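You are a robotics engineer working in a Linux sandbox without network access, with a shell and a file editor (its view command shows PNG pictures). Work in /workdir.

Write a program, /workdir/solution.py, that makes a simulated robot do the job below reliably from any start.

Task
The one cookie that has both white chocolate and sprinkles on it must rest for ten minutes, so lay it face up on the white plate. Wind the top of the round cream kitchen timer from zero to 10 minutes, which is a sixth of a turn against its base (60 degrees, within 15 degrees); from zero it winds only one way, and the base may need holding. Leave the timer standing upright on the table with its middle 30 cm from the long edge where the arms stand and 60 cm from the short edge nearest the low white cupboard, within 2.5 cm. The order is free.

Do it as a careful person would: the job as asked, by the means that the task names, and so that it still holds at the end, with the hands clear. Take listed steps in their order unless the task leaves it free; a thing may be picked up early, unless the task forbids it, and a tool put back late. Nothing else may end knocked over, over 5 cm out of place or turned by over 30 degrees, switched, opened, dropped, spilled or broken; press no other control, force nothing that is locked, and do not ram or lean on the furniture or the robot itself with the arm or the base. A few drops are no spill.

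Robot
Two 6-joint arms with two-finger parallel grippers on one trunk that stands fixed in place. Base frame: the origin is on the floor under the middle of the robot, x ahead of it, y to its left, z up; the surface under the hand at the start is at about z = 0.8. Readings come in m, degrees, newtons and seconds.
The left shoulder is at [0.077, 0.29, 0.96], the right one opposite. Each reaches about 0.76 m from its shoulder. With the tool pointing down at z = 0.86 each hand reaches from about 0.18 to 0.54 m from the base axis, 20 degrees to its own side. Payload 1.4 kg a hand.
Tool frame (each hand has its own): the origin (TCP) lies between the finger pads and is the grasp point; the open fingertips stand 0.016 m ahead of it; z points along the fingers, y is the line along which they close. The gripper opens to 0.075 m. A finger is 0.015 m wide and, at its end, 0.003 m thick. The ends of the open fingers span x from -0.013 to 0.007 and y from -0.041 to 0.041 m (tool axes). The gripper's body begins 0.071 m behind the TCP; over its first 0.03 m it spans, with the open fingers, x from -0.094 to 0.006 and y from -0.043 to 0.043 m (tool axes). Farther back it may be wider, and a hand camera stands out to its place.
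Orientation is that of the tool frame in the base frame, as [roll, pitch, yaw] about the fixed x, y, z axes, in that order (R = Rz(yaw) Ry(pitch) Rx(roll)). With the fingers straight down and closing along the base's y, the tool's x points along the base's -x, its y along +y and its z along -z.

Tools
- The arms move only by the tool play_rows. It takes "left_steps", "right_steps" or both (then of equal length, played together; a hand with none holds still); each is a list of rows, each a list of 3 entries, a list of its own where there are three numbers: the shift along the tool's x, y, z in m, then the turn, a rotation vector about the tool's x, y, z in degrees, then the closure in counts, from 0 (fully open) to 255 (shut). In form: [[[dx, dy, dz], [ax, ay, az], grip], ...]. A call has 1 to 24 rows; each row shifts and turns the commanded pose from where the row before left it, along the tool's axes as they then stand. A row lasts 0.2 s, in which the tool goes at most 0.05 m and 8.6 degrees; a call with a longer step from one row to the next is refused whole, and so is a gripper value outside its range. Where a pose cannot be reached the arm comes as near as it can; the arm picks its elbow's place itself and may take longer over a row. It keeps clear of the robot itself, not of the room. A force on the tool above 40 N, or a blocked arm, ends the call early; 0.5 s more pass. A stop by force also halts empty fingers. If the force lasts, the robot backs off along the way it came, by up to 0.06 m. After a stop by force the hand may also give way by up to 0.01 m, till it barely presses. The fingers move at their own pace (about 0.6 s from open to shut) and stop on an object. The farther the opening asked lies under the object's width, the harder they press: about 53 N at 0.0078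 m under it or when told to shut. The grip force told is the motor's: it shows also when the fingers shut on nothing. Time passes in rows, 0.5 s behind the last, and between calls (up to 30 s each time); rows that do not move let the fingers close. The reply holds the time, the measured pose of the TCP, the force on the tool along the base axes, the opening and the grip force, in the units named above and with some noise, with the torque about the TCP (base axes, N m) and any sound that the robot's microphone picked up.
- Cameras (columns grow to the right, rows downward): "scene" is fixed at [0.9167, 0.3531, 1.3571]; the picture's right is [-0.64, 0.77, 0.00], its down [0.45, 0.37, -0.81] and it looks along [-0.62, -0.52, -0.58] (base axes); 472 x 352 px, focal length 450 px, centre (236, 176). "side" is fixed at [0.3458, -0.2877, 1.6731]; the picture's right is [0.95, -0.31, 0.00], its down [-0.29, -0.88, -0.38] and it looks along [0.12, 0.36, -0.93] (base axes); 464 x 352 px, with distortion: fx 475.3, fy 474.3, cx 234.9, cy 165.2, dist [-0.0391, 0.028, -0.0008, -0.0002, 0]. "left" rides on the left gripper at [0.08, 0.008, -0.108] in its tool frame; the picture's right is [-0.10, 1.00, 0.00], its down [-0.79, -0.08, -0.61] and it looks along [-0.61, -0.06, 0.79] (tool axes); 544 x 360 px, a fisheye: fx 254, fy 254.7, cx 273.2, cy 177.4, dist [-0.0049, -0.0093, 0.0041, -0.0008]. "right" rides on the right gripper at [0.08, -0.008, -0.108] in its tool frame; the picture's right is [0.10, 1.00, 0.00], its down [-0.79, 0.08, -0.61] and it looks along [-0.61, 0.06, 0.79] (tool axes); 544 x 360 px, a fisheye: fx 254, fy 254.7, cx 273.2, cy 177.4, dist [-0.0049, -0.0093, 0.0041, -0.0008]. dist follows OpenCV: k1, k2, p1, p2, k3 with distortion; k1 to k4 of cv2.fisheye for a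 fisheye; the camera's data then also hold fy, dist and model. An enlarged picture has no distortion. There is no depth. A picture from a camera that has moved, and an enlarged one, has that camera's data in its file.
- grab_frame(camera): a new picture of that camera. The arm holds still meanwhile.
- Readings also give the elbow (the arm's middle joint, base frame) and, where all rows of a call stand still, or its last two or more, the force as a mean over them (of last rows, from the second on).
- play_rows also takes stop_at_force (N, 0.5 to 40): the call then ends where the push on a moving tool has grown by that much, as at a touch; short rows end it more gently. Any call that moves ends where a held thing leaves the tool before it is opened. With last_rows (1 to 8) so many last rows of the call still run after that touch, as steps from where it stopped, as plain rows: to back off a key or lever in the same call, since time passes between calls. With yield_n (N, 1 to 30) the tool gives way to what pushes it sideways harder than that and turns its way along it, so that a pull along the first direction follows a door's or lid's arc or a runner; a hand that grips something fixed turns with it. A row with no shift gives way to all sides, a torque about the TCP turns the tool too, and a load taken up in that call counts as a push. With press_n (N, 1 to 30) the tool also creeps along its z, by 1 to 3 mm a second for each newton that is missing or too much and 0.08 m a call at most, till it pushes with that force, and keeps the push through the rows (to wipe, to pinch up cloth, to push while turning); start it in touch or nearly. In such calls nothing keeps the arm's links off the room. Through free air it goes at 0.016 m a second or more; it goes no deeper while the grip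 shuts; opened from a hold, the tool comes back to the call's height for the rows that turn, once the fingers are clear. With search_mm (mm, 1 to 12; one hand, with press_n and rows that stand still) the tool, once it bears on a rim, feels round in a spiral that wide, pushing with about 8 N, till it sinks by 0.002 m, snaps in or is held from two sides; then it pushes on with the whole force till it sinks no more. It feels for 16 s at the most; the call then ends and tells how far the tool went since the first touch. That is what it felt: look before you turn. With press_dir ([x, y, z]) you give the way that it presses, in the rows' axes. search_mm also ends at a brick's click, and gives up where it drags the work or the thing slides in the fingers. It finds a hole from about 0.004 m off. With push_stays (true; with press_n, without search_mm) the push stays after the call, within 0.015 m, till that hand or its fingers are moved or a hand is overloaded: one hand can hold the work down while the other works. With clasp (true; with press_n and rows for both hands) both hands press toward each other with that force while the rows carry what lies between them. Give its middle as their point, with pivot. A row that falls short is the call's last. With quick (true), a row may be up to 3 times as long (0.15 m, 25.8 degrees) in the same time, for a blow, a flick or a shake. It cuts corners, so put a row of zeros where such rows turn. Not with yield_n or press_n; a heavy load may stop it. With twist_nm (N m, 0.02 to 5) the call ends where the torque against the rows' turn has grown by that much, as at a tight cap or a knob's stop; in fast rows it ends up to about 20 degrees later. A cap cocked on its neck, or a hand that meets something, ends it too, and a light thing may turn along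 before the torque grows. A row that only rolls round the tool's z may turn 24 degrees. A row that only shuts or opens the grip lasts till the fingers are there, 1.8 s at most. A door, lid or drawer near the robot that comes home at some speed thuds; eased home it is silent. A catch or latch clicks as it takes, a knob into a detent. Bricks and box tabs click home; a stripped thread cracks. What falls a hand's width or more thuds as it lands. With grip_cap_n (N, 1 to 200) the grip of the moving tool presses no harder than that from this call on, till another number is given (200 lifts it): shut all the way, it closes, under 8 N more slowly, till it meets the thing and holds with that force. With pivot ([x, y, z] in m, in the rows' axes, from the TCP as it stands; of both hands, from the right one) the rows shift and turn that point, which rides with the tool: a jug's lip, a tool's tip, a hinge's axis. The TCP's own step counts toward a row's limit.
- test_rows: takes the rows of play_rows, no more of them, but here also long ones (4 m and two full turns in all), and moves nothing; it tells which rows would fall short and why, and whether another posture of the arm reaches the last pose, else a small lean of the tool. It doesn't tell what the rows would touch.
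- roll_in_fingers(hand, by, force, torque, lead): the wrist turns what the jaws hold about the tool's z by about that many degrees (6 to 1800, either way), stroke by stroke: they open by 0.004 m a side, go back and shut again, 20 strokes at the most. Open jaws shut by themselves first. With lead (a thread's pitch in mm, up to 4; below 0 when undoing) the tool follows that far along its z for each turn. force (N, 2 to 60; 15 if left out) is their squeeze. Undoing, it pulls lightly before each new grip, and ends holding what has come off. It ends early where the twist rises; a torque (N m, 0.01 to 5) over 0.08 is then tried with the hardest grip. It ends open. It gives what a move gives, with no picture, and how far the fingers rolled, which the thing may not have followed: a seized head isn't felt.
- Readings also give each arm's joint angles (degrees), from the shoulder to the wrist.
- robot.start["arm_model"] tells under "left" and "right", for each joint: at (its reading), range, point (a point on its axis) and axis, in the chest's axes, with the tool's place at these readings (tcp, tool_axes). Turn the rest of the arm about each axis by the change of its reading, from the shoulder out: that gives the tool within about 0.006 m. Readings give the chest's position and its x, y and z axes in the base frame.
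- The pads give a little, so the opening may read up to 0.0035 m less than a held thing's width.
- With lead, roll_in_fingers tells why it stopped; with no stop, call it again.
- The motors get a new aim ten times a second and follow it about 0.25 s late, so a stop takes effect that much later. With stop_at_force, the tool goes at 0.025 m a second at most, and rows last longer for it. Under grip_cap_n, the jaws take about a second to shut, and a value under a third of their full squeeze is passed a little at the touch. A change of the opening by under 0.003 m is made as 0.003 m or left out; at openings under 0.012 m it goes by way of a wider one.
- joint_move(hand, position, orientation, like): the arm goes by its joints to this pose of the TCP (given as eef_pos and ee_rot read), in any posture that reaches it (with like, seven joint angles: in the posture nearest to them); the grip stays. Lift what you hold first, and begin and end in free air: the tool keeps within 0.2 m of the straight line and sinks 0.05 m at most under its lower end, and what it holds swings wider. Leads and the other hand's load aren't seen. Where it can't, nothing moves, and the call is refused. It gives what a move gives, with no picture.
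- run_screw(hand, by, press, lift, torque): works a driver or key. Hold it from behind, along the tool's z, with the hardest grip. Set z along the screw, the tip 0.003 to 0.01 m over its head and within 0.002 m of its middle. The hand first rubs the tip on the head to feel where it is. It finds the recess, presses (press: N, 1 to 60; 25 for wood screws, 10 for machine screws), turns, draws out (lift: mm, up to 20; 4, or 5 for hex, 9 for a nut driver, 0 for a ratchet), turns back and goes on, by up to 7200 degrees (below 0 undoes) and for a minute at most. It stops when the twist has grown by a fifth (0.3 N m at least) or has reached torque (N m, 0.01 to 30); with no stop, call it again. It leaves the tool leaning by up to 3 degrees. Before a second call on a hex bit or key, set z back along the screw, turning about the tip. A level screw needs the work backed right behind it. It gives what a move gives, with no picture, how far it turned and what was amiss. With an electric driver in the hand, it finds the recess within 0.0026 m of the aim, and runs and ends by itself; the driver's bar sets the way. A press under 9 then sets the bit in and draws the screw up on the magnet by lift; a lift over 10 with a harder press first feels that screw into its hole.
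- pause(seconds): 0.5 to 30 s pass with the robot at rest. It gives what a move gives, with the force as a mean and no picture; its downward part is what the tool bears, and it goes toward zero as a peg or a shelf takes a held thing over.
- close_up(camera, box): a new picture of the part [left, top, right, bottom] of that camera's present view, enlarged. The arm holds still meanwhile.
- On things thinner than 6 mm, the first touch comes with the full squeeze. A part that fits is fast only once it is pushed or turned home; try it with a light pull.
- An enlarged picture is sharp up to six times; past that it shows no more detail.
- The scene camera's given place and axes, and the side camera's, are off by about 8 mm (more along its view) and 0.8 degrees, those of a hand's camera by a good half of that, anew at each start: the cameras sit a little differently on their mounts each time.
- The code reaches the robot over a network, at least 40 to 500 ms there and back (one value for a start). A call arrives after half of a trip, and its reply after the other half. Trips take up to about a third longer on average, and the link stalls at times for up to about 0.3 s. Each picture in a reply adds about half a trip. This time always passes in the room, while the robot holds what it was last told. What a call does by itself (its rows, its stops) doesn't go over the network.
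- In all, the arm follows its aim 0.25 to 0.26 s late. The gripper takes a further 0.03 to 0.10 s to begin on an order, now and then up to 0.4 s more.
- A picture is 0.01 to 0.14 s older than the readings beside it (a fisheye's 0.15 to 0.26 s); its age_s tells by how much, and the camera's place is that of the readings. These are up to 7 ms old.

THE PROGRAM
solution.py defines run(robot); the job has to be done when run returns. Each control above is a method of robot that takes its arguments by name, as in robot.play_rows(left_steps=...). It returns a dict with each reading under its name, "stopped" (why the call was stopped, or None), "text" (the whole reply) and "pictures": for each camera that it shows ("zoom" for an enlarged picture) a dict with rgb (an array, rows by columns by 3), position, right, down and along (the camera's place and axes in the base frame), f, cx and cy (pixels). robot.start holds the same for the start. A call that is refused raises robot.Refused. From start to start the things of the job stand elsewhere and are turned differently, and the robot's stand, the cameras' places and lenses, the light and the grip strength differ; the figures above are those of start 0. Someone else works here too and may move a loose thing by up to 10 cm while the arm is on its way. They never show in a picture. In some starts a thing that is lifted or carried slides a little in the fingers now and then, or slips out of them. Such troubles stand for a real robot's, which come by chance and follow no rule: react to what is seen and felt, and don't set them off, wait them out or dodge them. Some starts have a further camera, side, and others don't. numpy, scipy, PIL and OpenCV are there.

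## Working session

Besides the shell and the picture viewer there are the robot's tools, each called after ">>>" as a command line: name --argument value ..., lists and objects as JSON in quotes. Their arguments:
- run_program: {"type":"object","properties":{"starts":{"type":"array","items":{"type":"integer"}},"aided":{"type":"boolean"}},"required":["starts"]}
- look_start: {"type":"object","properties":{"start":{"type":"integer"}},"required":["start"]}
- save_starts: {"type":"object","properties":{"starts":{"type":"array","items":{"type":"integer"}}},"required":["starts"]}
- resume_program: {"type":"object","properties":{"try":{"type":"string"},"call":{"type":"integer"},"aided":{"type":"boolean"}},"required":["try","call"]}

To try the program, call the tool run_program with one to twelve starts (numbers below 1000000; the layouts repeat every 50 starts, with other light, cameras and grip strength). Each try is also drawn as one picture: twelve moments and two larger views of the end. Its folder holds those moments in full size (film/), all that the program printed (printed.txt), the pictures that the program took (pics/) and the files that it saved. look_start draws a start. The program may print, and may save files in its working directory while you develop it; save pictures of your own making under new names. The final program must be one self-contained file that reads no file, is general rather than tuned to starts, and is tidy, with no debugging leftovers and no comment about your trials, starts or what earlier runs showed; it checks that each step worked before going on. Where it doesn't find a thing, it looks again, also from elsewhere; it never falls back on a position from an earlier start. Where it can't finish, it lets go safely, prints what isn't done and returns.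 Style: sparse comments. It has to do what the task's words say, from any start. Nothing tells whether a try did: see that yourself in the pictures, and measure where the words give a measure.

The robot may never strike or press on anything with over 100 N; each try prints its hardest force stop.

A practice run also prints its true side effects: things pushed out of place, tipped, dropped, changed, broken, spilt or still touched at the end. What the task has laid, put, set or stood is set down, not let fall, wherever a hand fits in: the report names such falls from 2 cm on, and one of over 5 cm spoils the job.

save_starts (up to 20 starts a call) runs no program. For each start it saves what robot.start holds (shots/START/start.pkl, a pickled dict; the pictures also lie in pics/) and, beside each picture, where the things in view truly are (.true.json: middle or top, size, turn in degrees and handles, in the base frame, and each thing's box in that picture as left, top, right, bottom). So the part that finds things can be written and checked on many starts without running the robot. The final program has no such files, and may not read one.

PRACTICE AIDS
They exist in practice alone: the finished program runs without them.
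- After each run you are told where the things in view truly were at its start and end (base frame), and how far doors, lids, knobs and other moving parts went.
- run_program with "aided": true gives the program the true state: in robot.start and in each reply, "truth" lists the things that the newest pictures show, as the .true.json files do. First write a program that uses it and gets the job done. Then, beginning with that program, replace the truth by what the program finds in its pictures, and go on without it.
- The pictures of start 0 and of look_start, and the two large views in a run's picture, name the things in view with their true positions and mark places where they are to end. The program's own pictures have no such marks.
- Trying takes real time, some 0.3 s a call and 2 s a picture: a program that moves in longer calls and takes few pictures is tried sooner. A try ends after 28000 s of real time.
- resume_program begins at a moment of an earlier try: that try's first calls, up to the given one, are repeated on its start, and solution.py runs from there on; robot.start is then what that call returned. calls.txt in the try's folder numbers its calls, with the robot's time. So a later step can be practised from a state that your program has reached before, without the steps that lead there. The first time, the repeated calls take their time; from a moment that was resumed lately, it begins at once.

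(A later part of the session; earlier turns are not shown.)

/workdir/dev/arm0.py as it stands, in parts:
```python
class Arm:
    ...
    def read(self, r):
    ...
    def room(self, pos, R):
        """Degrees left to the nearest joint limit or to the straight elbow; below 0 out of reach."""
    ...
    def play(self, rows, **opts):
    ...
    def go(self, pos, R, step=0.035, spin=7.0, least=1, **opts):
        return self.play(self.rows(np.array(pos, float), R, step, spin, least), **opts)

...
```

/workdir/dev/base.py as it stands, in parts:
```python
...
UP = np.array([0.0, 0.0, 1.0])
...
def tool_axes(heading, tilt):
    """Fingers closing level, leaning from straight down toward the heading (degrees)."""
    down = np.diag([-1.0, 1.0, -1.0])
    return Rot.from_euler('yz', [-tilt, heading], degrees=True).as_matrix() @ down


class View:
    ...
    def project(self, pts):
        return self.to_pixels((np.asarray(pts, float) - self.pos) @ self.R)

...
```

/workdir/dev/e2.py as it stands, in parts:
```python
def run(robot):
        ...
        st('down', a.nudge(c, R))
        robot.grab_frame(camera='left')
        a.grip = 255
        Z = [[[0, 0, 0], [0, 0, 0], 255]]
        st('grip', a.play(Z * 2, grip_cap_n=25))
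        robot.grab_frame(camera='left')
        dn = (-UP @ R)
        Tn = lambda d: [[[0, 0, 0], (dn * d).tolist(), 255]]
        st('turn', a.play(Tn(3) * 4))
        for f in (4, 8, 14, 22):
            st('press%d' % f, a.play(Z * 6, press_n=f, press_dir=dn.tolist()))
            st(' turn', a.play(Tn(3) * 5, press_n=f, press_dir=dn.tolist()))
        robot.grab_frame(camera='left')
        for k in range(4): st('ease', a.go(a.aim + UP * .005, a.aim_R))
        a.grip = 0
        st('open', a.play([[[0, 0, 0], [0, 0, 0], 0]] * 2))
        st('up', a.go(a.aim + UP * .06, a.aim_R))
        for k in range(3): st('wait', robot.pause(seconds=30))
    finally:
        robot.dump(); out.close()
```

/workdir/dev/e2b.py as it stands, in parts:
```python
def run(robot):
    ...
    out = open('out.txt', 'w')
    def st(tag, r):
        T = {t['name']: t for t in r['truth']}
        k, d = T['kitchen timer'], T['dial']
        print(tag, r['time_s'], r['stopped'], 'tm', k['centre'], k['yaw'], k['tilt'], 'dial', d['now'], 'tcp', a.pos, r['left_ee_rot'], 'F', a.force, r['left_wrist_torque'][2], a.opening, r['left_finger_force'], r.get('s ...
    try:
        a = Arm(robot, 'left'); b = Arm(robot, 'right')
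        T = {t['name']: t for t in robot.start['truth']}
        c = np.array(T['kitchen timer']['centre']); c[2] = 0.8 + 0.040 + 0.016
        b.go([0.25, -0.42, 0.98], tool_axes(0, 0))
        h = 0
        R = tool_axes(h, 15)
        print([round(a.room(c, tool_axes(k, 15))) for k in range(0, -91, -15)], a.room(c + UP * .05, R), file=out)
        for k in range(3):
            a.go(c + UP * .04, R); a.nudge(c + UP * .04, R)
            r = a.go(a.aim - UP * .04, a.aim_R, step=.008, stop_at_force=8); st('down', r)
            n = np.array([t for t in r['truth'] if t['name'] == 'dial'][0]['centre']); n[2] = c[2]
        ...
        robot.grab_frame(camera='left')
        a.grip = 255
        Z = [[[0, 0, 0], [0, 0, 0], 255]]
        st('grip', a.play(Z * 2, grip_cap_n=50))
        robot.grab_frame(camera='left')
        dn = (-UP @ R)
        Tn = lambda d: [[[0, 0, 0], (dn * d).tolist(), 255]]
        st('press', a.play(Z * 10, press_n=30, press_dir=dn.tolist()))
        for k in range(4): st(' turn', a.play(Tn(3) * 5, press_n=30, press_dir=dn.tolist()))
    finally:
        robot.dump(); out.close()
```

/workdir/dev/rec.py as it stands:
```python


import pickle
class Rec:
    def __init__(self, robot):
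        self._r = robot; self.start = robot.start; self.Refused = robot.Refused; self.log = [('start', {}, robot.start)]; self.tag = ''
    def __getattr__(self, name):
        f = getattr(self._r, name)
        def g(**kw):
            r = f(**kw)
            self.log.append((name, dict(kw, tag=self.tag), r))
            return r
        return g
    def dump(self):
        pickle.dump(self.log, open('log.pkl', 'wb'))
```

```bash
cd /workdir; sed -i 's/0.8 + 0.040 + 0.016/0.8 + 0.047 + 0.016/; s/        st(.press., a.play(Z \* 10, press_n=30, press_dir=dn.tolist()))/        pass/' dev/e2b.py
python3 - <<'E'
s=open('/workdir/dev/e2b.py').read()
a=s.index("        for k in range(4): st(' turn'"); b=s.index("    finally:")
s=s[:a]+'''        st('turn', a.play(Tn(3) * 4))
        for f in (5, 10, 16, 24):
            st('press%d' % f, a.play(Z * 6, press_n=f, press_dir=dn.tolist()))
            st(' turn', a.play(Tn(3) * 6, press_n=f, press_dir=dn.tolist()))
'''+s[b:]
open('/workdir/dev/e2b.py','w').write(s)
E
cat dev/base.py dev/arm0.py dev/rec.py dev/e2b.py > solution.py
```

```text
(no output)
```

>>> run_program --starts '[10]' --aided true

```text
start 10: the program ran to its end; ended at 36 s after 25 calls; force stops 0; side effects: kitchen timer/top is still touched; picture: runs/011_start10/film.png
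truly, at the start (base frame, m): sprinkled dipped cookie middle [0.33, -0.052, 0.804], turned 93.0 degrees; side plate middle [0.588, -0.115, 0.81], turned 165.0 degrees; dial middle [0.439, -0.004, 0.848], turned to 0.0 degrees (shut 0.0, open 355.0); kitchen timer middle [0.439, -0.004, 0.817], turned 176.0 degrees; pine work table top [0.72, 0.35, 0.8], turned -90.0 degrees; bent silver twist tie middle [0.377, -0.287, 0.801]; gold twist tie middle [0.53, -0.236, 0.801]; small steel spoon middle [0.606, 0.224, 0.805], turned -102.0 degrees; pink twist tie middle [0.53, -0.256, 0.801]; small glass bowl of sprinkles middle [0.563, 0.377, 0.815], turned -90.0 degrees; near right dipped cookie middle [0.615, 0.31, 0.804], turned -90.0 degrees; cream gift card middle [0.53, -0.325, 0.8], turned -4.0 degrees; sheet of baking paper middle [0.62, 0.344, 0.8], its own corners [[0.477, 0.424, 0.8], [0.478, 0.265, 0.8], [0.763, 0.265, 0.8], [0.762, 0.424, 0.8]], 100% lying open
truly, at the end (base frame, m): sprinkled dipped cookie middle [0.33, -0.052, 0.804], turned 93.0 degrees; side plate middle [0.588, -0.115, 0.81], turned 165.0 degrees; dial middle [0.441, -0.003, 0.848], turned to 67.2 degrees (shut 0.0, open 355.0); kitchen timer middle [0.441, -0.003, 0.817], turned 161.0 degrees; pine work table top [0.72, 0.35, 0.8], turned -90.0 degrees; gold twist tie middle [0.53, -0.236, 0.801]; bent silver twist tie middle [0.377, -0.287, 0.801]; pink twist tie middle [0.53, -0.256, 0.801]; small steel spoon middle [0.606, 0.224, 0.805], turned -102.0 degrees; standing clear gift bag middle [0.755, 0.02, 0.85]; cream gift card middle [0.53, -0.325, 0.8], turned -4.0 degrees; pen middle [0.55, -0.4, 0.805], turned -2.0 degrees; box lid middle [0.775, -0.13, 0.832], turned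 -94.0 degrees; near right dipped cookie middle [0.615, 0.31, 0.804], turned -90.0 degrees; far right dipped cookie middle [0.68, 0.301, 0.804], turned -90.0 degrees; sheet of baking paper middle [0.62, 0.344, 0.8], its own corners [[0.477, 0.424, 0.8], [0.478, 0.265, 0.8], [0.763, 0.265, 0.8], [0.762, 0.424, 0.8]], 100% lying open
truly, parts that move: dial turns from 0 (shut) to 355 (open) degrees: 0 at the start, 0 to 67.2 on the way, 67.2 at the end
```

```bash
cd /workdir; cat runs/011_start10/out.txt
```

```text
[29, 32, 33, 34, 32, 30, 26] 18.018355032207694
down 6.9 stopped in row 3 (left hand): the force on the tool changed by as much as was asked; the commanded pose now lies on the row's line, as far along as the tool got tm [0.439, -0.004, 0.817] 176.0 0 dial 0.0 tcp [ 0.4396 -0.0041  0.897 ] [179.9, 14.8, 179.9] F [ 3.  -1.4  0.2] -0.05 0.075 0.1 
down 11.2 stopped in row 2 (left hand): the force on the tool changed by as much as was asked; the commanded pose now lies on the row's line, as far along as the tool got tm [0.439, -0.004, 0.817] 176.0 0 dial 0.0 tcp [ 0.4398 -0.0034  0.901 ] [-179.9, 15.4, -179.8] F [ 6.4 -6.2  1.2] 0.01 0.075 0.0 
down 16.9 None tm [0.439, -0.004, 0.817] 176.0 0 dial 0.0 tcp [ 0.44   -0.0053  0.8695] [-179.6, 15.4, -179.8] F [ 5.5 -6.3  0.6] 0.02 0.075 0.2 
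down 18.1 None tm [0.439, -0.004, 0.817] 176.0 0 dial 0.0 tcp [ 0.4391 -0.0046  0.8655] [-179.7, 15.3, 179.9] F [ 3.8 -2.5  1.3] 0.01 0.075 0.0 
grip 19.9 None tm [0.439, -0.001, 0.817] 176.0 0 dial 0.2 tcp [ 0.439  -0.0047  0.8654] [-179.6, 15.2, 179.9] F [ 0.2  0.3 -0.2] 0.01 0.0605 47.8 
turn 21.5 None tm [0.44, -0.001, 0.817] 166.0 0 dial 2.3 tcp [ 0.4396 -0.0055  0.8653] [-179.8, 15.4, 167.8] F [-4.5  2.5  0.1] 0.06 0.0605 47.1 
press5 23.3 None tm [0.44, -0.001, 0.817] 166.0 0 dial 2.2 tcp [ 0.4394 -0.0055  0.8649] [-179.6, 15.7, 167.9] F [ 3.5 -3.9  4.6] 0.02 0.0605 47.9 
 turn 25.2 None tm [0.439, 0.0, 0.817] 164.0 0 dial 18.5 tcp [ 0.4384 -0.0066  0.8649] [-179.9, 16.3, 150.0] F [ 6.  -5.6  7.9] 0.07 0.0605 47.5 
press10 27.0 None tm [0.439, 0.0, 0.817] 165.0 0 dial 18.8 tcp [ 0.4393 -0.0054  0.864 ] [-179.9, 16.6, 150.0] F [ 3.  -2.7  9.5] 0.06 0.0605 47.0 
 turn 28.8 None tm [0.44, 0.0, 0.817] 165.0 0 dial 36.4 tcp [ 0.4398 -0.0055  0.8637] [179.6, 17.0, 132.2] F [ 2.2 -2.8 11. ] 0.1 0.0605 47.5 
press16 30.6 None tm [0.44, -0.001, 0.817] 164.0 0 dial 36.4 tcp [ 0.4395 -0.006   0.8628] [179.6, 17.2, 132.1] F [ 0.1 -0.6 15.3] 0.06 0.0605 47.4 
 turn 32.5 None tm [0.44, -0.001, 0.817] 163.0 0 dial 52.1 tcp [ 0.44   -0.0073  0.8625] [179.0, 17.7, 114.7] F [-4.3  2.1 14.3] 0.1 0.0605 47.9 
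press24 34.3 None tm [0.441, -0.002, 0.817] 163.0 0 dial 52.3 tcp [ 0.4399 -0.008   0.8616] [179.0, 17.8, 114.1] F [-1.9  1.8 20.7] 0.04 0.0605 47.8 
 turn 36.1 None tm [0.441, -0.003, 0.817] 161.0 0 dial 67.2 tcp [ 0.4395 -0.0099  0.8608] [178.4, 18.4, 97.1] F [-7.3  6.5 22. ] 0.11 0.0605 47.6 
```

```bash
cd /workdir
cat > dev/e5.py <<'E'


def run(robot):
    robot = Rec(robot)
    try:
        A = {s: Arm(robot, s) for s in ('left', 'right')}
        T = {t['name']: np.array(t['centre']) for t in robot.start['truth'] if 'centre' in t}
        def fresh(r):
            T.update({t['name']: np.array(t['centre']) for t in r['truth'] if 'centre' in t})
        park = lambda a, sg: a.go([0.21, sg * 0.38, 0.97], tool_axes(0, 0), step=.045)
        park(A['left'], 1)
        for s, sg in (('right', -1), ('left', 1)):
            a = A[s]; robot.tag = 'survey'
            for k, (p, hd, tl) in enumerate([((.36, .10, .98), 40, 3), ((.48, .16, .99), 10, 15), ((.37, .31, .98), -35, 3)]):
                a.go(np.array(p) * [1, sg, 1], tool_axes(-sg * hd, tl), step=.045)
                robot.grab_frame(camera=s)
                if k == 0:
                    robot.tag = 'fingers'; robot.close_up(camera=s, box=[173, 90, 373, 210]); robot.tag = 'survey'
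            park(a, sg)
        robot.tag = 'fixed'
        for cam in ('scene', 'side'):
            if cam not in robot.start['pictures']: continue
            robot.tag = 'fixed'
            r = robot.grab_frame(camera=cam); fresh(r); v = View(r['pictures'][cam])
            for n, c in (('timer', T['kitchen timer'] + UP * .015), ('cookie', T['sprinkled dipped cookie'])):
                px = v.project(c); h = .06 * v.f[0] / np.linalg.norm(c - v.pos); H, W = v.rgb.shape[:2]
                robot.tag = n
                robot.close_up(camera=cam, box=[int(max(0, px[0] - h * 1.33)), int(max(0, px[1] - h)), int(min(W, px[0] + h * 1.33)), int(min(H, px[1] + h))])
        a = A['left']; robot.tag = 'timer'
        for back, up, dh in ((.09, .09, 0), (.07, .043, 0), (.07, .043, 40)):
            c = T['kitchen timer'] * [1, 1, 0] + UP * .8
            h = math.degrees(math.atan2(c[1] - .3, c[0] - .06)) + dh; d = np.array([math.cos(math.radians(h)), math.sin(math.radians(h)), 0])
            tl = next((t for t in range(25, 56, 5) if a.room(c + UP * .055, tool_axes(h, t)) > 12), 55)
            R = tool_axes(h, tl)
            fresh(a.go(c - d * back + UP * (up + .016), R)); r = robot.grab_frame(camera='left')
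            v = View(r['pictures']['left']); px = v.project(c + UP * .03)
            if dh == 0 and up < .05: robot.close_up(camera='left', box=[int(px[0] - 90), int(max(0, px[1] - 90)), int(px[0] + 90), int(px[1] + 90)])
        a.go(a.aim + UP * .08, a.aim_R); park(a, 1)
        a = A['right']; robot.tag = 'cookie'
        for up, tl in ((.09, 25), (.045, 40)):
            c = T['sprinkled dipped cookie'] * [1, 1, 0] + UP * .8
            h = math.degrees(math.atan2(c[1] + .3, c[0] - .06)); R = tool_axes(h, tl)
            fresh(a.go(c + UP * (up + .016) - R[:, 2] * [1, 1, 0] * .03, R)); robot.grab_frame(camera='right')
        a.go(a.aim + UP * .08, a.aim_R)
    finally:
        robot.dump()
E
cat dev/base.py dev/arm0.py dev/rec.py dev/e5.py > solution.py
```

```text
(no output)
```

>>> run_program --starts '[2,4,5,6,8,9,10,14,23,27]' --aided true

```text
start 2: the program ran to its end; ended at 36 s after 37 calls; force stops 0; side effects: none; picture: runs/012_start2/film.png
truly, at the start (base frame, m): sprinkled dipped cookie middle [0.415, 0.008, 0.804], turned 77.0 degrees; side plate middle [0.487, -0.178, 0.81], turned 167.0 degrees; dial middle [0.566, 0.016, 0.848], turned to 0.0 degrees (shut 0.0, open 355.0); kitchen timer middle [0.566, 0.016, 0.817], turned 98.0 degrees; pine work table top [0.72, 0.3, 0.8], turned -90.0 degrees; bent silver twist tie middle [0.377, -0.337, 0.801]; gold twist tie middle [0.53, -0.286, 0.801]; pink twist tie middle [0.53, -0.307, 0.801]; small steel spoon middle [0.606, 0.174, 0.805], turned -102.0 degrees; small glass bowl of sprinkles middle [0.563, 0.327, 0.815], turned -90.0 degrees; near right dipped cookie middle [0.615, 0.26, 0.804], turned -90.0 degrees; cream gift card middle [0.53, -0.375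, 0.8], turned -4.0 degrees; sheet of baking paper middle [0.62, 0.294, 0.8], its own corners [[0.477, 0.373, 0.8], [0.478, 0.214, 0.8], [0.763, 0.215, 0.8], [0.762, 0.374, 0.8]], 100% lying open; far right dipped cookie middle [0.68, 0.251, 0.804], turned -90.0 degrees; pen middle [0.55, -0.45, 0.805], turned -2.0 degrees
truly, at the end (base frame, m): sprinkled dipped cookie middle [0.415, 0.008, 0.804], turned 77.0 degrees; side plate middle [0.487, -0.178, 0.81], turned 167.0 degrees; dial middle [0.566, 0.016, 0.848], turned to 0.0 degrees (shut 0.0, open 355.0); kitchen timer middle [0.566, 0.016, 0.817], turned 98.0 degrees; pine work table top [0.72, 0.3, 0.8], turned -90.0 degrees; small steel spoon middle [0.606, 0.174, 0.805], turned -102.0 degrees; gold twist tie middle [0.53, -0.286, 0.801]; pink twist tie middle [0.53, -0.307, 0.801]; bent silver twist tie middle [0.377, -0.337, 0.801]; standing clear gift bag middle [0.755, -0.03, 0.85]; near right dipped cookie middle [0.615, 0.26, 0.804], turned -90.0 degrees; stirring spoon middle [0.475, 0.63, 0.807], turned -82.0 degrees; small glass bowl of sprinkles middle [0.563, 0.327, 0.815], turned -90.0 degrees; sheet of baking paper middle [0.62, 0.294, 0.8], its own corners [[0.477, 0.373, 0.8], [0.478, 0.214, 0.8], [0.763, 0.215, 0.8], [0.762, 0.374, 0.8]], 100% lying open; far right dipped cookie middle [0.68, 0.251, 0.804], turned -90.0 degrees; cream gift card middle [0.53, -0.375, 0.8], turned -4.0 degrees
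truly, parts that move: dial turns from 0 (shut) to 355 (open) degrees: 0 at the start, 0 to 0 on the way, 0 at the end

start 4: the program ran to its end; ended at 35 s after 37 calls; force stops 0; side effects: none; picture: runs/012_start4/film.png
truly, at the start (base frame, m): sprinkled dipped cookie middle [0.402, -0.034, 0.804], turned 8.0 degrees; side plate middle [0.586, -0.118, 0.81], turned 6.0 degrees; dial middle [0.663, 0.039, 0.848], turned to 0.0 degrees (shut 0.0, open 355.0); kitchen timer middle [0.663, 0.039, 0.817], turned 42.0 degrees; bent silver twist tie middle [0.427, -0.287, 0.801]; gold twist tie middle [0.58, -0.236, 0.801]; pink twist tie middle [0.58, -0.257, 0.801]; cream gift card middle [0.58, -0.325, 0.8], turned -4.0 degrees; pen middle [0.6, -0.4, 0.805], turned -2.0 degrees
truly, at the end (base frame, m): sprinkled dipped cookie middle [0.402, -0.034, 0.804], turned 8.0 degrees; side plate middle [0.586, -0.118, 0.81], turned 6.0 degrees; dial middle [0.663, 0.039, 0.848], turned to 0.0 degrees (shut 0.0, open 355.0); kitchen timer middle [0.663, 0.039, 0.817], turned 42.0 degrees; pine work table top [0.77, 0.35, 0.8], turned -90.0 degrees; bent silver twist tie middle [0.427, -0.287, 0.801]; gold twist tie middle [0.58, -0.236, 0.801]; pink twist tie middle [0.58, -0.257, 0.801]; cream gift card middle [0.58, -0.325, 0.8], turned -4.0 degrees; small steel spoon middle [0.656, 0.224, 0.805], turned -102.0 degrees; small glass bowl of sprinkles middle [0.613, 0.377, 0.815], turned -90.0 degrees; pen middle [0.6, -0.4, 0.805], turned -2.0 degrees; standing clear gift bag middle [0.805, 0.02, 0.85]
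truly, parts that move: dial turns from 0 (shut) to 355 (open) degrees: 0 at the start, 0 to 0 on the way, 0 at the end

start 5: the program ran to its end; ended at 37 s after 37 calls; force stops 0; side effects: none; picture: runs/012_start5/film.png
truly, at the start (base frame, m): sprinkled dipped cookie middle [0.506, -0.206, 0.804], turned 90.0 degrees; side plate middle [0.68, -0.14, 0.81], turned -90.0 degrees; dial middle [0.679, 0.004, 0.848], turned to 0.0 degrees (shut 0.0, open 355.0); kitchen timer middle [0.679, 0.004, 0.817], turned -113.0 degrees; pine work table top [0.82, 0.35, 0.8], turned -90.0 degrees; bent silver twist tie middle [0.477, -0.287, 0.801]
truly, at the end (base frame, m): sprinkled dipped cookie middle [0.506, -0.206, 0.804], turned 90.0 degrees; side plate middle [0.68, -0.14, 0.81], turned -90.0 degrees; dial middle [0.729, 0.017, 0.848], turned to 0.0 degrees (shut 0.0, open 355.0); kitchen timer middle [0.729, 0.017, 0.817], turned -112.0 degrees; pine work table top [0.82, 0.35, 0.8], turned -90.0 degrees; bent silver twist tie middle [0.477, -0.287, 0.801]; gold twist tie middle [0.63, -0.236, 0.801]; pink twist tie middle [0.63, -0.257, 0.801]; cream gift card middle [0.63, -0.325, 0.8], turned -4.0 degrees; pen middle [0.65, -0.4, 0.805], turned -2.0 degrees; pink gift card middle [0.82, -0.305, 0.8], turned -86.0 degrees; box lid middle [0.875, -0.13, 0.832], turned -94.0 degrees; gift box middle [0.875, -0.13, 0.816], turned -94.0 degrees; stirring spoon middle [0.575, 0.68, 0.807], turned -82.0 degrees; small glass bowl of sprinkles middle [0.663, 0.377, 0.815], turned -90.0 degrees; standing clear gift bag middle [0.855, 0.02, 0.85]
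truly, parts that move: dial turns from 0 (shut) to 355 (open) degrees: 0 at the start, 0 to 0 on the way, 0 at the end

start 6: the program ran to its end; ended at 43 s after 37 calls; force stops 0; side effects: none; picture: runs/012_start6/film.png
truly, at the start (base frame, m): sprinkled dipped cookie middle [0.36, 0.008, 0.804], turned 2.0 degrees; side plate middle [0.526, -0.109, 0.81], turned 10.0 degrees; dial middle [0.502, 0.099, 0.848], turned to 0.0 degrees (shut 0.0, open 355.0); kitchen timer middle [0.502, 0.099, 0.817], turned -87.0 degrees; pine work table top [0.77, 0.35, 0.8], turned -90.0 degrees; bent silver twist tie middle [0.427, -0.287, 0.801]; gold twist tie middle [0.58, -0.236, 0.801]; pink twist tie middle [0.58, -0.256, 0.801]; small glass bowl of sprinkles middle [0.613, 0.377, 0.815], turned -90.0 degrees; small steel spoon middle [0.656, 0.224, 0.805], turned -102.0 degrees; cream gift card middle [0.58, -0.325, 0.8], turned -4.0 degrees; near right dipped cookie middle [0.665, 0.31, 0.804], turned -90.0 degrees; sheet of baking paper middle [0.67, 0.344, 0.8], its own corners [[0.527, 0.424, 0.8], [0.528, 0.265, 0.8], [0.813, 0.265, 0.8], [0.812, 0.424, 0.8]], 100% lying open; pen middle [0.6, -0.4, 0.805], turned -2.0 degrees; far right dipped cookie middle [0.73, 0.301, 0.804], turned -90.0 degrees
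truly, at the end (base frame, m): sprinkled dipped cookie middle [0.36, 0.008, 0.804], turned 2.0 degrees; side plate middle [0.526, -0.109, 0.81], turned 10.0 degrees; dial middle [0.502, 0.099, 0.848], turned to 0.0 degrees (shut 0.0, open 355.0); kitchen timer middle [0.502, 0.099, 0.817], turned -87.0 degrees; pine work table top [0.77, 0.35, 0.8], turned -90.0 degrees; bent silver twist tie middle [0.427, -0.287, 0.801]; gold twist tie middle [0.58, -0.236, 0.801]; pink twist tie middle [0.58, -0.256, 0.801]; cream gift card middle [0.58, -0.325, 0.8], turned -4.0 degrees; small steel spoon middle [0.656, 0.224, 0.805], turned -102.0 degrees; small glass bowl of sprinkles middle [0.613, 0.377, 0.815], turned -90.0 degrees
truly, parts that move: dial turns from 0 (shut) to 355 (open) degrees: 0 at the start, 0 to 0 on the way, 0 at the end

start 8: the program ran to its end; ended at 33 s after 37 calls; force stops 0; side effects: none; picture: runs/012_start8/film.png
truly, at the start (base frame, m): sprinkled dipped cookie middle [0.446, -0.066, 0.804], turned 175.0 degrees; side plate middle [0.585, -0.145, 0.81], turned 179.0 degrees; dial middle [0.48, 0.078, 0.848], turned to 0.0 degrees (shut 0.0, open 355.0); kitchen timer middle [0.48, 0.078, 0.817], turned 27.0 degrees; pine work table top [0.72, 0.35, 0.8], turned -90.0 degrees; bent silver twist tie middle [0.377, -0.287, 0.801]; gold twist tie middle [0.53, -0.236, 0.801]; pink twist tie middle [0.53, -0.257, 0.801]; cream gift card middle [0.53, -0.325, 0.8], turned -4.0 degrees; small steel spoon middle [0.606, 0.224, 0.805], turned -102.0 degrees; small glass bowl of sprinkles middle [0.563, 0.377, 0.815], turned -90.0 degrees; pen middle [0.55, -0.4, 0.805], turned -2.0 degrees; near right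 dipped cookie middle [0.615, 0.31, 0.804], turned -90.0 degrees; sheet of baking paper middle [0.62, 0.344, 0.8], its own corners [[0.477, 0.423, 0.8], [0.478, 0.264, 0.8], [0.763, 0.265, 0.8], [0.762, 0.424, 0.8]], 100% lying open
truly, at the end (base frame, m): sprinkled dipped cookie middle [0.446, -0.066, 0.804], turned 175.0 degrees; side plate middle [0.585, -0.145, 0.81], turned 179.0 degrees; dial middle [0.563, 0.039, 0.848], turned to 0.0 degrees (shut 0.0, open 355.0); kitchen timer middle [0.563, 0.039, 0.817], turned 25.0 degrees; pine work table top [0.72, 0.35, 0.8], turned -90.0 degrees; gold twist tie middle [0.53, -0.236, 0.801]; pink twist tie middle [0.53, -0.257, 0.801]; bent silver twist tie middle [0.377, -0.287, 0.801]; cream gift card middle [0.53, -0.325, 0.8], turned -4.0 degrees; standing clear gift bag middle [0.755, 0.02, 0.85]; pen middle [0.55, -0.4, 0.805], turned -2.0 degrees; box lid middle [0.775, -0.13, 0.832], turned -94.0 degrees; gift box middle [0.775, -0.13, 0.816], turned -94.0 degrees; small glass bowl of sprinkles middle [0.563, 0.377, 0.815], turned -90.0 degrees; small steel spoon middle [0.606, 0.224, 0.805], turned -102.0 degrees; pink gift card middle [0.72, -0.305, 0.8], turned -86.0 degrees
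truly, parts that move: dial turns from 0 (shut) to 355 (open) degrees: 0 at the start, 0 to 0 on the way, 0 at the end

start 9: the program ran to its end; ended at 42 s after 37 calls; force stops 0; side effects: none; picture: runs/012_start9/film.png
truly, at the start (base frame, m): sprinkled dipped cookie middle [0.493, -0.162, 0.804], turned -55.0 degrees; side plate middle [0.664, -0.114, 0.81], turned 78.0 degrees; dial middle [0.53, 0.126, 0.848], turned to 0.0 degrees (shut 0.0, open 355.0); kitchen timer middle [0.53, 0.126, 0.817], turned -107.0 degrees; pine work table top [0.82, 0.35, 0.8], turned -90.0 degrees; bent silver twist tie middle [0.477, -0.287, 0.801]; pen middle [0.65, -0.4, 0.805], turned -2.0 degrees; cream gift card middle [0.63, -0.325, 0.8], turned -4.0 degrees
truly, at the end (base frame, m): sprinkled dipped cookie middle [0.493, -0.162, 0.804], turned -55.0 degrees; side plate middle [0.664, -0.114, 0.81], turned 78.0 degrees; dial middle [0.572, 0.086, 0.848], turned to 0.0 degrees (shut 0.0, open 355.0); kitchen timer middle [0.572, 0.086, 0.817], turned -108.0 degrees; pine work table top [0.82, 0.35, 0.8], turned -90.0 degrees; bent silver twist tie middle [0.477, -0.287, 0.801]; gold twist tie middle [0.63, -0.236, 0.801]; pink twist tie middle [0.63, -0.257, 0.801]; cream gift card middle [0.63, -0.325, 0.8], turned -4.0 degrees; pen middle [0.65, -0.4, 0.805], turned -2.0 degrees; pink gift card middle [0.82, -0.305, 0.8], turned -86.0 degrees; box lid middle [0.875, -0.13, 0.832], turned -94.0 degrees; gift box middle [0.875, -0.13, 0.816], turned -94.0 degrees; standing clear gift bag middle [0.855, 0.02, 0.85]
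truly, parts that move: dial turns from 0 (shut) to 355 (open) degrees: 0 at the start, 0 to 0 on the way, 0 at the end

start 10: the program ran to its end; ended at 35 s after 37 calls; force stops 0; side effects: none; picture: runs/012_start10/film.png
truly, at the start (base frame, m): sprinkled dipped cookie middle [0.33, -0.052, 0.804], turned 93.0 degrees; side plate middle [0.588, -0.115, 0.81], turned 165.0 degrees; dial middle [0.439, -0.004, 0.848], turned to 0.0 degrees (shut 0.0, open 355.0); kitchen timer middle [0.439, -0.004, 0.817], turned 176.0 degrees; pine work table top [0.72, 0.35, 0.8], turned -90.0 degrees; bent silver twist tie middle [0.377, -0.287, 0.801]; gold twist tie middle [0.53, -0.236, 0.801]; small steel spoon middle [0.606, 0.224, 0.805], turned -102.0 degrees; pink twist tie middle [0.53, -0.256, 0.801]; small glass bowl of sprinkles middle [0.563, 0.377, 0.815], turned -90.0 degrees; near right dipped cookie middle [0.615, 0.31, 0.804], turned -90.0 degrees; cream gift card middle [0.53, -0.325, 0.8], turned -4.0 degrees; sheet of baking paper middle [0.62, 0.344, 0.8], its own corners [[0.477, 0.424, 0.8], [0.478, 0.265, 0.8], [0.763, 0.265, 0.8], [0.762, 0.424, 0.8]], 100% lying open
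truly, at the end (base frame, m): sprinkled dipped cookie middle [0.287, -0.094, 0.804], turned 96.0 degrees; side plate middle [0.588, -0.115, 0.81], turned 165.0 degrees; dial middle [0.439, -0.004, 0.848], turned to 0.0 degrees (shut 0.0, open 355.0); kitchen timer middle [0.439, -0.004, 0.817], turned 176.0 degrees; pine work table top [0.72, 0.35, 0.8], turned -90.0 degrees; bent silver twist tie middle [0.377, -0.287, 0.801]; gold twist tie middle [0.53, -0.236, 0.801]; pink twist tie middle [0.53, -0.256, 0.801]; cream gift card middle [0.53, -0.325, 0.8], turned -4.0 degrees; small glass bowl of sprinkles middle [0.563, 0.377, 0.815], turned -90.0 degrees; pen middle [0.55, -0.4, 0.805], turned -2.0 degrees; stirring spoon middle [0.475, 0.68, 0.807], turned -82.0 degrees; near right dipped cookie middle [0.615, 0.31, 0.804], turned -90.0 degrees; small steel spoon middle [0.606, 0.224, 0.805], turned -102.0 degrees; sheet of baking paper middle [0.62, 0.344, 0.8], its own corners [[0.477, 0.424, 0.8], [0.478, 0.265, 0.8], [0.763, 0.265, 0.8], [0.762, 0.424, 0.8]], 100% lying open
truly, parts that move: dial turns from 0 (shut) to 355 (open) degrees: 0 at the start, 0 to 0 on the way, 0 at the end

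start 14: the program ran to its end; ended at 41 s after 37 calls; force stops 0; side effects: none; picture: runs/012_start14/film.png
truly, at the start (base frame, m): sprinkled dipped cookie middle [0.421, 0.056, 0.804], turned 59.0 degrees; side plate middle [0.605, 0.003, 0.81], turned 86.0 degrees; dial middle [0.726, 0.143, 0.848], turned to 0.0 degrees (shut 0.0, open 355.0); kitchen timer middle [0.726, 0.143, 0.817], turned 8.0 degrees; pine work table top [0.82, 0.4, 0.8], turned -90.0 degrees; bent silver twist tie middle [0.477, -0.237, 0.801]; gold twist tie middle [0.63, -0.186, 0.801]; pink twist tie middle [0.63, -0.207, 0.801]; small glass bowl of sprinkles middle [0.663, 0.427, 0.815], turned -90.0 degrees; small steel spoon middle [0.706, 0.274, 0.805], turned -102.0 degrees
truly, at the end (base frame, m): sprinkled dipped cookie middle [0.421, 0.056, 0.804], turned 59.0 degrees; side plate middle [0.605, 0.003, 0.81], turned 86.0 degrees; dial middle [0.726, 0.143, 0.848], turned to 0.0 degrees (shut 0.0, open 355.0); kitchen timer middle [0.726, 0.143, 0.817], turned 8.0 degrees; pine work table top [0.82, 0.4, 0.8], turned -90.0 degrees; bent silver twist tie middle [0.477, -0.237, 0.801]; gold twist tie middle [0.63, -0.186, 0.801]; pink twist tie middle [0.63, -0.207, 0.801]; cream gift card middle [0.63, -0.275, 0.8], turned -4.0 degrees; small steel spoon middle [0.706, 0.274, 0.805], turned -102.0 degrees; standing clear gift bag middle [0.855, 0.07, 0.85]
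truly, parts that move: dial turns from 0 (shut) to 355 (open) degrees: 0 at the start, 0 to 0 on the way, 0 at the end

start 23: the program ran to its end; ended at 36 s after 37 calls; force stops 0; side effects: none; picture: runs/012_start23/film.png
truly, at the start (base frame, m): sprinkled dipped cookie middle [0.495, -0.137, 0.804], turned 52.0 degrees; side plate middle [0.653, -0.106, 0.81], turned -96.0 degrees; dial middle [0.493, 0.106, 0.848], turned to 0.0 degrees (shut 0.0, open 355.0); kitchen timer middle [0.493, 0.106, 0.817], turned -76.0 degrees; pine work table top [0.77, 0.35, 0.8], turned -90.0 degrees; bent silver twist tie middle [0.427, -0.287, 0.801]; pen middle [0.6, -0.4, 0.805], turned -2.0 degrees; cream gift card middle [0.58, -0.325, 0.8], turned -4.0 degrees; pink twist tie middle [0.58, -0.257, 0.801]; gold twist tie middle [0.58, -0.236, 0.801]
truly, at the end (base frame, m): sprinkled dipped cookie middle [0.495, -0.137, 0.804], turned 52.0 degrees; side plate middle [0.653, -0.106, 0.81], turned -96.0 degrees; dial middle [0.563, 0.057, 0.848], turned to 0.0 degrees (shut 0.0, open 355.0); kitchen timer middle [0.563, 0.057, 0.817], turned -74.0 degrees; pine work table top [0.77, 0.35, 0.8], turned -90.0 degrees; gold twist tie middle [0.58, -0.236, 0.801]; bent silver twist tie middle [0.427, -0.287, 0.801]; pink twist tie middle [0.58, -0.257, 0.801]; cream gift card middle [0.58, -0.325, 0.8], turned -4.0 degrees; pen middle [0.6, -0.4, 0.805], turned -2.0 degrees; pink gift card middle [0.77, -0.305, 0.8], turned -86.0 degrees; box lid middle [0.825, -0.13, 0.832], turned -94.0 degrees; gift box middle [0.825, -0.13, 0.816], turned -94.0 degrees; standing clear gift bag middle [0.805, 0.02, 0.85]; small glass bowl of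 sprinkles middle [0.613, 0.377, 0.815], turned -90.0 degrees; small steel spoon middle [0.656, 0.224, 0.805], turned -102.0 degrees
truly, parts that move: dial turns from 0 (shut) to 355 (open) degrees: 0 at the start, 0 to 0 on the way, 0 at the end

start 27: the program ran to its end; ended at 48 s after 37 calls; force stops 0; side effects: none; picture: runs/012_start27/film.png
truly, at the start (base frame, m): sprinkled dipped cookie middle [0.397, -0.145, 0.804], turned 102.0 degrees; side plate middle [0.696, -0.158, 0.81], turned 1.0 degrees; dial middle [0.605, -0.019, 0.848], turned to 0.0 degrees (shut 0.0, open 355.0); kitchen timer middle [0.605, -0.019, 0.817], turned -81.0 degrees; pine work table top [0.82, 0.3, 0.8], turned -90.0 degrees; bent silver twist tie middle [0.477, -0.337, 0.801]; gold twist tie middle [0.63, -0.286, 0.801]; pink twist tie middle [0.63, -0.307, 0.801]
truly, at the end (base frame, m): sprinkled dipped cookie middle [0.397, -0.145, 0.804], turned 102.0 degrees; side plate middle [0.696, -0.158, 0.81], turned 1.0 degrees; dial middle [0.605, -0.019, 0.848], turned to 0.0 degrees (shut 0.0, open 355.0); kitchen timer middle [0.605, -0.019, 0.817], turned -81.0 degrees; pine work table top [0.82, 0.3, 0.8], turned -90.0 degrees; bent silver twist tie middle [0.477, -0.337, 0.801]; gold twist tie middle [0.63, -0.286, 0.801]; pink twist tie middle [0.63, -0.307, 0.801]; cream gift card middle [0.63, -0.375, 0.8], turned -4.0 degrees; pen middle [0.65, -0.45, 0.805], turned -2.0 degrees
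truly, parts that move: dial turns from 0 (shut) to 355 (open) degrees: 0 at the start, 0 to 0 on the way, 0 at the end
```

```bash
cd /workdir; ls; ls dev; cat dev/base.py; cat dev/arm0.py
```

```text
dev
pics
runs
shots
solution.py
start0
view
arm0.py
base.py
e1.py
e2.py
e2b.py
e3.py
e4.py
e5.py
fitbox.py
ld.py
mont.py
rec.py
reg.py
t_cmd.py
t_reg.py
truth.py
import math
import numpy as np
import cv2
from scipy.spatial.transform import Rotation as Rot
from scipy.optimize import least_squares

UP = np.array([0.0, 0.0, 1.0])


def unit(v):
    return v / np.linalg.norm(v, axis=-1, keepdims=True)


def turn(vec):
    return Rot.from_rotvec(vec).as_matrix()


def tool_axes(heading, tilt):
    """Fingers closing level, leaning from straight down toward the heading (degrees)."""
    down = np.diag([-1.0, 1.0, -1.0])
    return Rot.from_euler('yz', [-tilt, heading], degrees=True).as_matrix() @ down


class View:
    def __init__(self, pic, name=''):
        self.name = name
        self.rgb = pic.get('rgb')
        self.pos = np.array(pic['position'], float)
        u, _, vt = np.linalg.svd(np.array([pic['right'], pic['down'], pic['along']], float).T)
        self.R = u @ vt
        self.f = np.array([pic['f'], pic.get('fy', pic['f'])], float)
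        self.c = np.array([pic['cx'], pic['cy']], float)
        self.model = pic.get('model')
        self.dist = np.array(pic.get('dist', []), float)

    def to_pixels(self, q):
        if self.model == 'fisheye':
            r = np.maximum(np.hypot(q[..., 0], q[..., 1]), 1e-9)
            t = np.arctan2(r, q[..., 2])
            k, s = self.dist, t * t
            xy = q[..., :2] * (t * (1 + s * (k[0] + s * (k[1] + s * (k[2] + s * k[3])))) / r)[..., None]
            ok = t < 1.25
        else:
            xy = q[..., :2] / np.maximum(q[..., 2:], 1e-6)
            s = (xy ** 2).sum(-1)
            ok = (q[..., 2] > 0) & (s < 2.0)
            if self.model:
                k1, k2, p1, p2, k3 = self.dist
                s = np.minimum(s, 2.0)
                x, y, g = xy[..., 0], xy[..., 1], 1 + s * (k1 + s * (k2 + s * k3))
                xy = np.stack([x * g + 2 * p1 * x * y + p2 * (s + 2 * x * x),
                               y * g + p1 * (s + 2 * y * y) + 2 * p2 * x * y], -1)
        return np.where(ok[..., None], xy * self.f + self.c - PIXEL_MIDDLE, -1e4)

    def project(self, pts):
        return self.to_pixels((np.asarray(pts, float) - self.pos) @ self.R)

    def bearings(self, px):
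        px = np.asarray(px, float)
        xy = (px + PIXEL_MIDDLE - self.c) / self.f
        if self.model == 'fisheye':
            r = np.maximum(np.hypot(xy[..., 0], xy[..., 1]), 1e-9)
            t, k = r.copy(), self.dist
            for _ in range(6):
                s = t * t
                t = r / (1 + s * (k[0] + s * (k[1] + s * (k[2] + s * k[3]))))
            return np.concatenate([xy * (np.sin(t) / r)[..., None], np.cos(t)[..., None]], -1)
        if self.model:
            xy = cv2.undistortPoints(xy.reshape(-1, 1, 2), np.eye(3), self.dist).reshape(xy.shape)
        return unit(np.concatenate([xy, np.ones_like(xy[..., :1])], -1))

    def hit(self, px, z):
        d = self.bearings(px) @ self.R.T
        return self.pos + d * ((z - self.pos[2]) / np.minimum(d[..., 2], -1e-6))[..., None]

    def sample(self, pts, image=None):
        px = self.project(pts).astype(np.float32)
        image = self.rgb if image is None else image
        h, w = image.shape[:2]
        ok = (px[..., 0] >= 0) & (px[..., 0] <= w - 1) & (px[..., 1] >= 0) & (px[..., 1] <= h - 1)
        return cv2.remap(image, px[..., 0], px[..., 1], cv2.INTER_LINEAR, borderMode=cv2.BORDER_REPLICATE), ok


PIXEL_MIDDLE = 0.5


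def grid(x0, x1, y0, y1, step, z):
    x, y = np.meshgrid(np.arange(x0, x1, step), np.arange(y0, y1, step), indexing='ij')
    return np.stack([x, y, np.full_like(x, z)], -1)




class Arm:
    def __init__(self, robot, side):
        self.robot, self.side = robot, side
        self.grip = 0
        m = robot.start['arm_model'][side]
        self.range = np.array(m['range'])
        pts, axes = np.array(m['point']) + robot.start['chest position'], np.array(m['axis'])
        tcp, R = np.array(m['tcp']) + robot.start['chest position'], np.array(m['tool_axes']).T
        self.foot, self.shoulder_z = pts[0], pts[1][2]
        self.offset = np.linalg.norm((pts[1] - pts[0])[:2])
        self.upper, self.fore = np.linalg.norm(pts[3] - pts[1]), np.linalg.norm(pts[4] - pts[3])
        self.crook = m['at'][3] - math.degrees(math.acos(unit(pts[3] - pts[1]) @ unit(pts[4] - pts[3])))
        wrist = pts[6] + axes[6] * ((pts[5] - pts[6]) @ axes[6])
        self.link = np.linalg.norm(wrist - pts[4])
        self.wrist = (wrist - tcp) @ R
        self.read(robot.start)
        self.aim, self.aim_R = self.pos.copy(), self.R.copy()

    def read(self, r):
        self.pos = np.array(r[self.side + '_eef_pos'])
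        self.R = Rot.from_euler('xyz', r[self.side + '_ee_rot'], degrees=True).as_matrix()
        self.q = np.array(r[self.side + '_joint angles'])
        self.force = np.array(r[self.side + '_wrist_force'])
        self.opening = r[self.side + '_opening']
        self.last = r
        return r

    def room(self, pos, R):
        """Degrees left to the nearest joint limit or to the straight elbow; below 0 out of reach."""
        w = pos + R @ self.wrist - self.foot
        out = unit(np.array([w[0], w[1], 0.0]))
        across = np.array([-out[1], out[0], 0.0])
        z = R[:, 2]
        swing = math.degrees(math.asin(np.clip(z @ across, -1, 1)))
        pitch = math.atan2(-z[2], z @ out)
        r = w @ out - self.link * math.cos(pitch) - self.offset
        h = w[2] + self.foot[2] + self.link * math.sin(pitch) - self.shoulder_z
        c = (r * r + h * h - self.upper ** 2 - self.fore ** 2) / (2 * self.upper * self.fore)
        if abs(c) >= 1:
            return -10 - 100 * (abs(c) - 1)
        bend = math.acos(c)
        j2 = 90 - math.degrees(math.atan2(h, r) + math.atan2(self.fore * math.sin(bend), self.upper + self.fore * c))
        j3 = math.degrees(bend) + self.crook
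        j4 = math.degrees(pitch) + 90 - j2 - j3
        x0 = -math.sin(pitch) * out - math.cos(pitch) * UP
        j6 = math.degrees(math.atan2(R[:, 0] @ np.cross(z, x0), R[:, 0] @ x0))
        q = np.array([j2, j3, j4, 90 + swing, j6])
        self.dbg = q
        lim = self.range[[1, 3, 4, 5, 6]]
        return min((q - lim[:, 0]).min(), (lim[:, 1] - q).min(), math.degrees(bend) - 10)

    def rows(self, pos, R, step=0.035, spin=7.0, least=1):
        shift = pos - self.aim
        rv = Rot.from_matrix(self.aim_R.T @ R).as_rotvec()
        n = max(least, math.ceil(np.linalg.norm(shift) / step), math.ceil(math.degrees(np.linalg.norm(rv)) / spin))
        return [[(shift / n @ (self.aim_R @ turn(rv * k / n))).tolist(), np.degrees(rv / n).tolist(), self.grip] for k in range(n)]

    def play(self, rows, **opts):
        for k in range(0, len(rows), 24):
            r = self.read(self.robot.play_rows(**{self.side + '_steps': rows[k:k + 24]}, **opts))
            for d, w, _ in rows[k:k + 24]:
                self.aim, self.aim_R = self.aim + self.aim_R @ d, self.aim_R @ turn(np.radians(w))
            if r['stopped']:
                self.aim, self.aim_R = self.pos.copy(), self.R.copy()
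                break
        return r

    def go(self, pos, R, step=0.035, spin=7.0, least=1, **opts):
        return self.play(self.rows(np.array(pos, float), R, step, spin, least), **opts)

    def nudge(self, pos, R, n=3):
        return self.go(self.aim + pos - self.pos, R @ self.R.T @ self.aim_R, least=n)

    def error(self, pos, R):
        return self.pos - pos, np.degrees(Rot.from_matrix(self.R @ R.T).as_rotvec())
```

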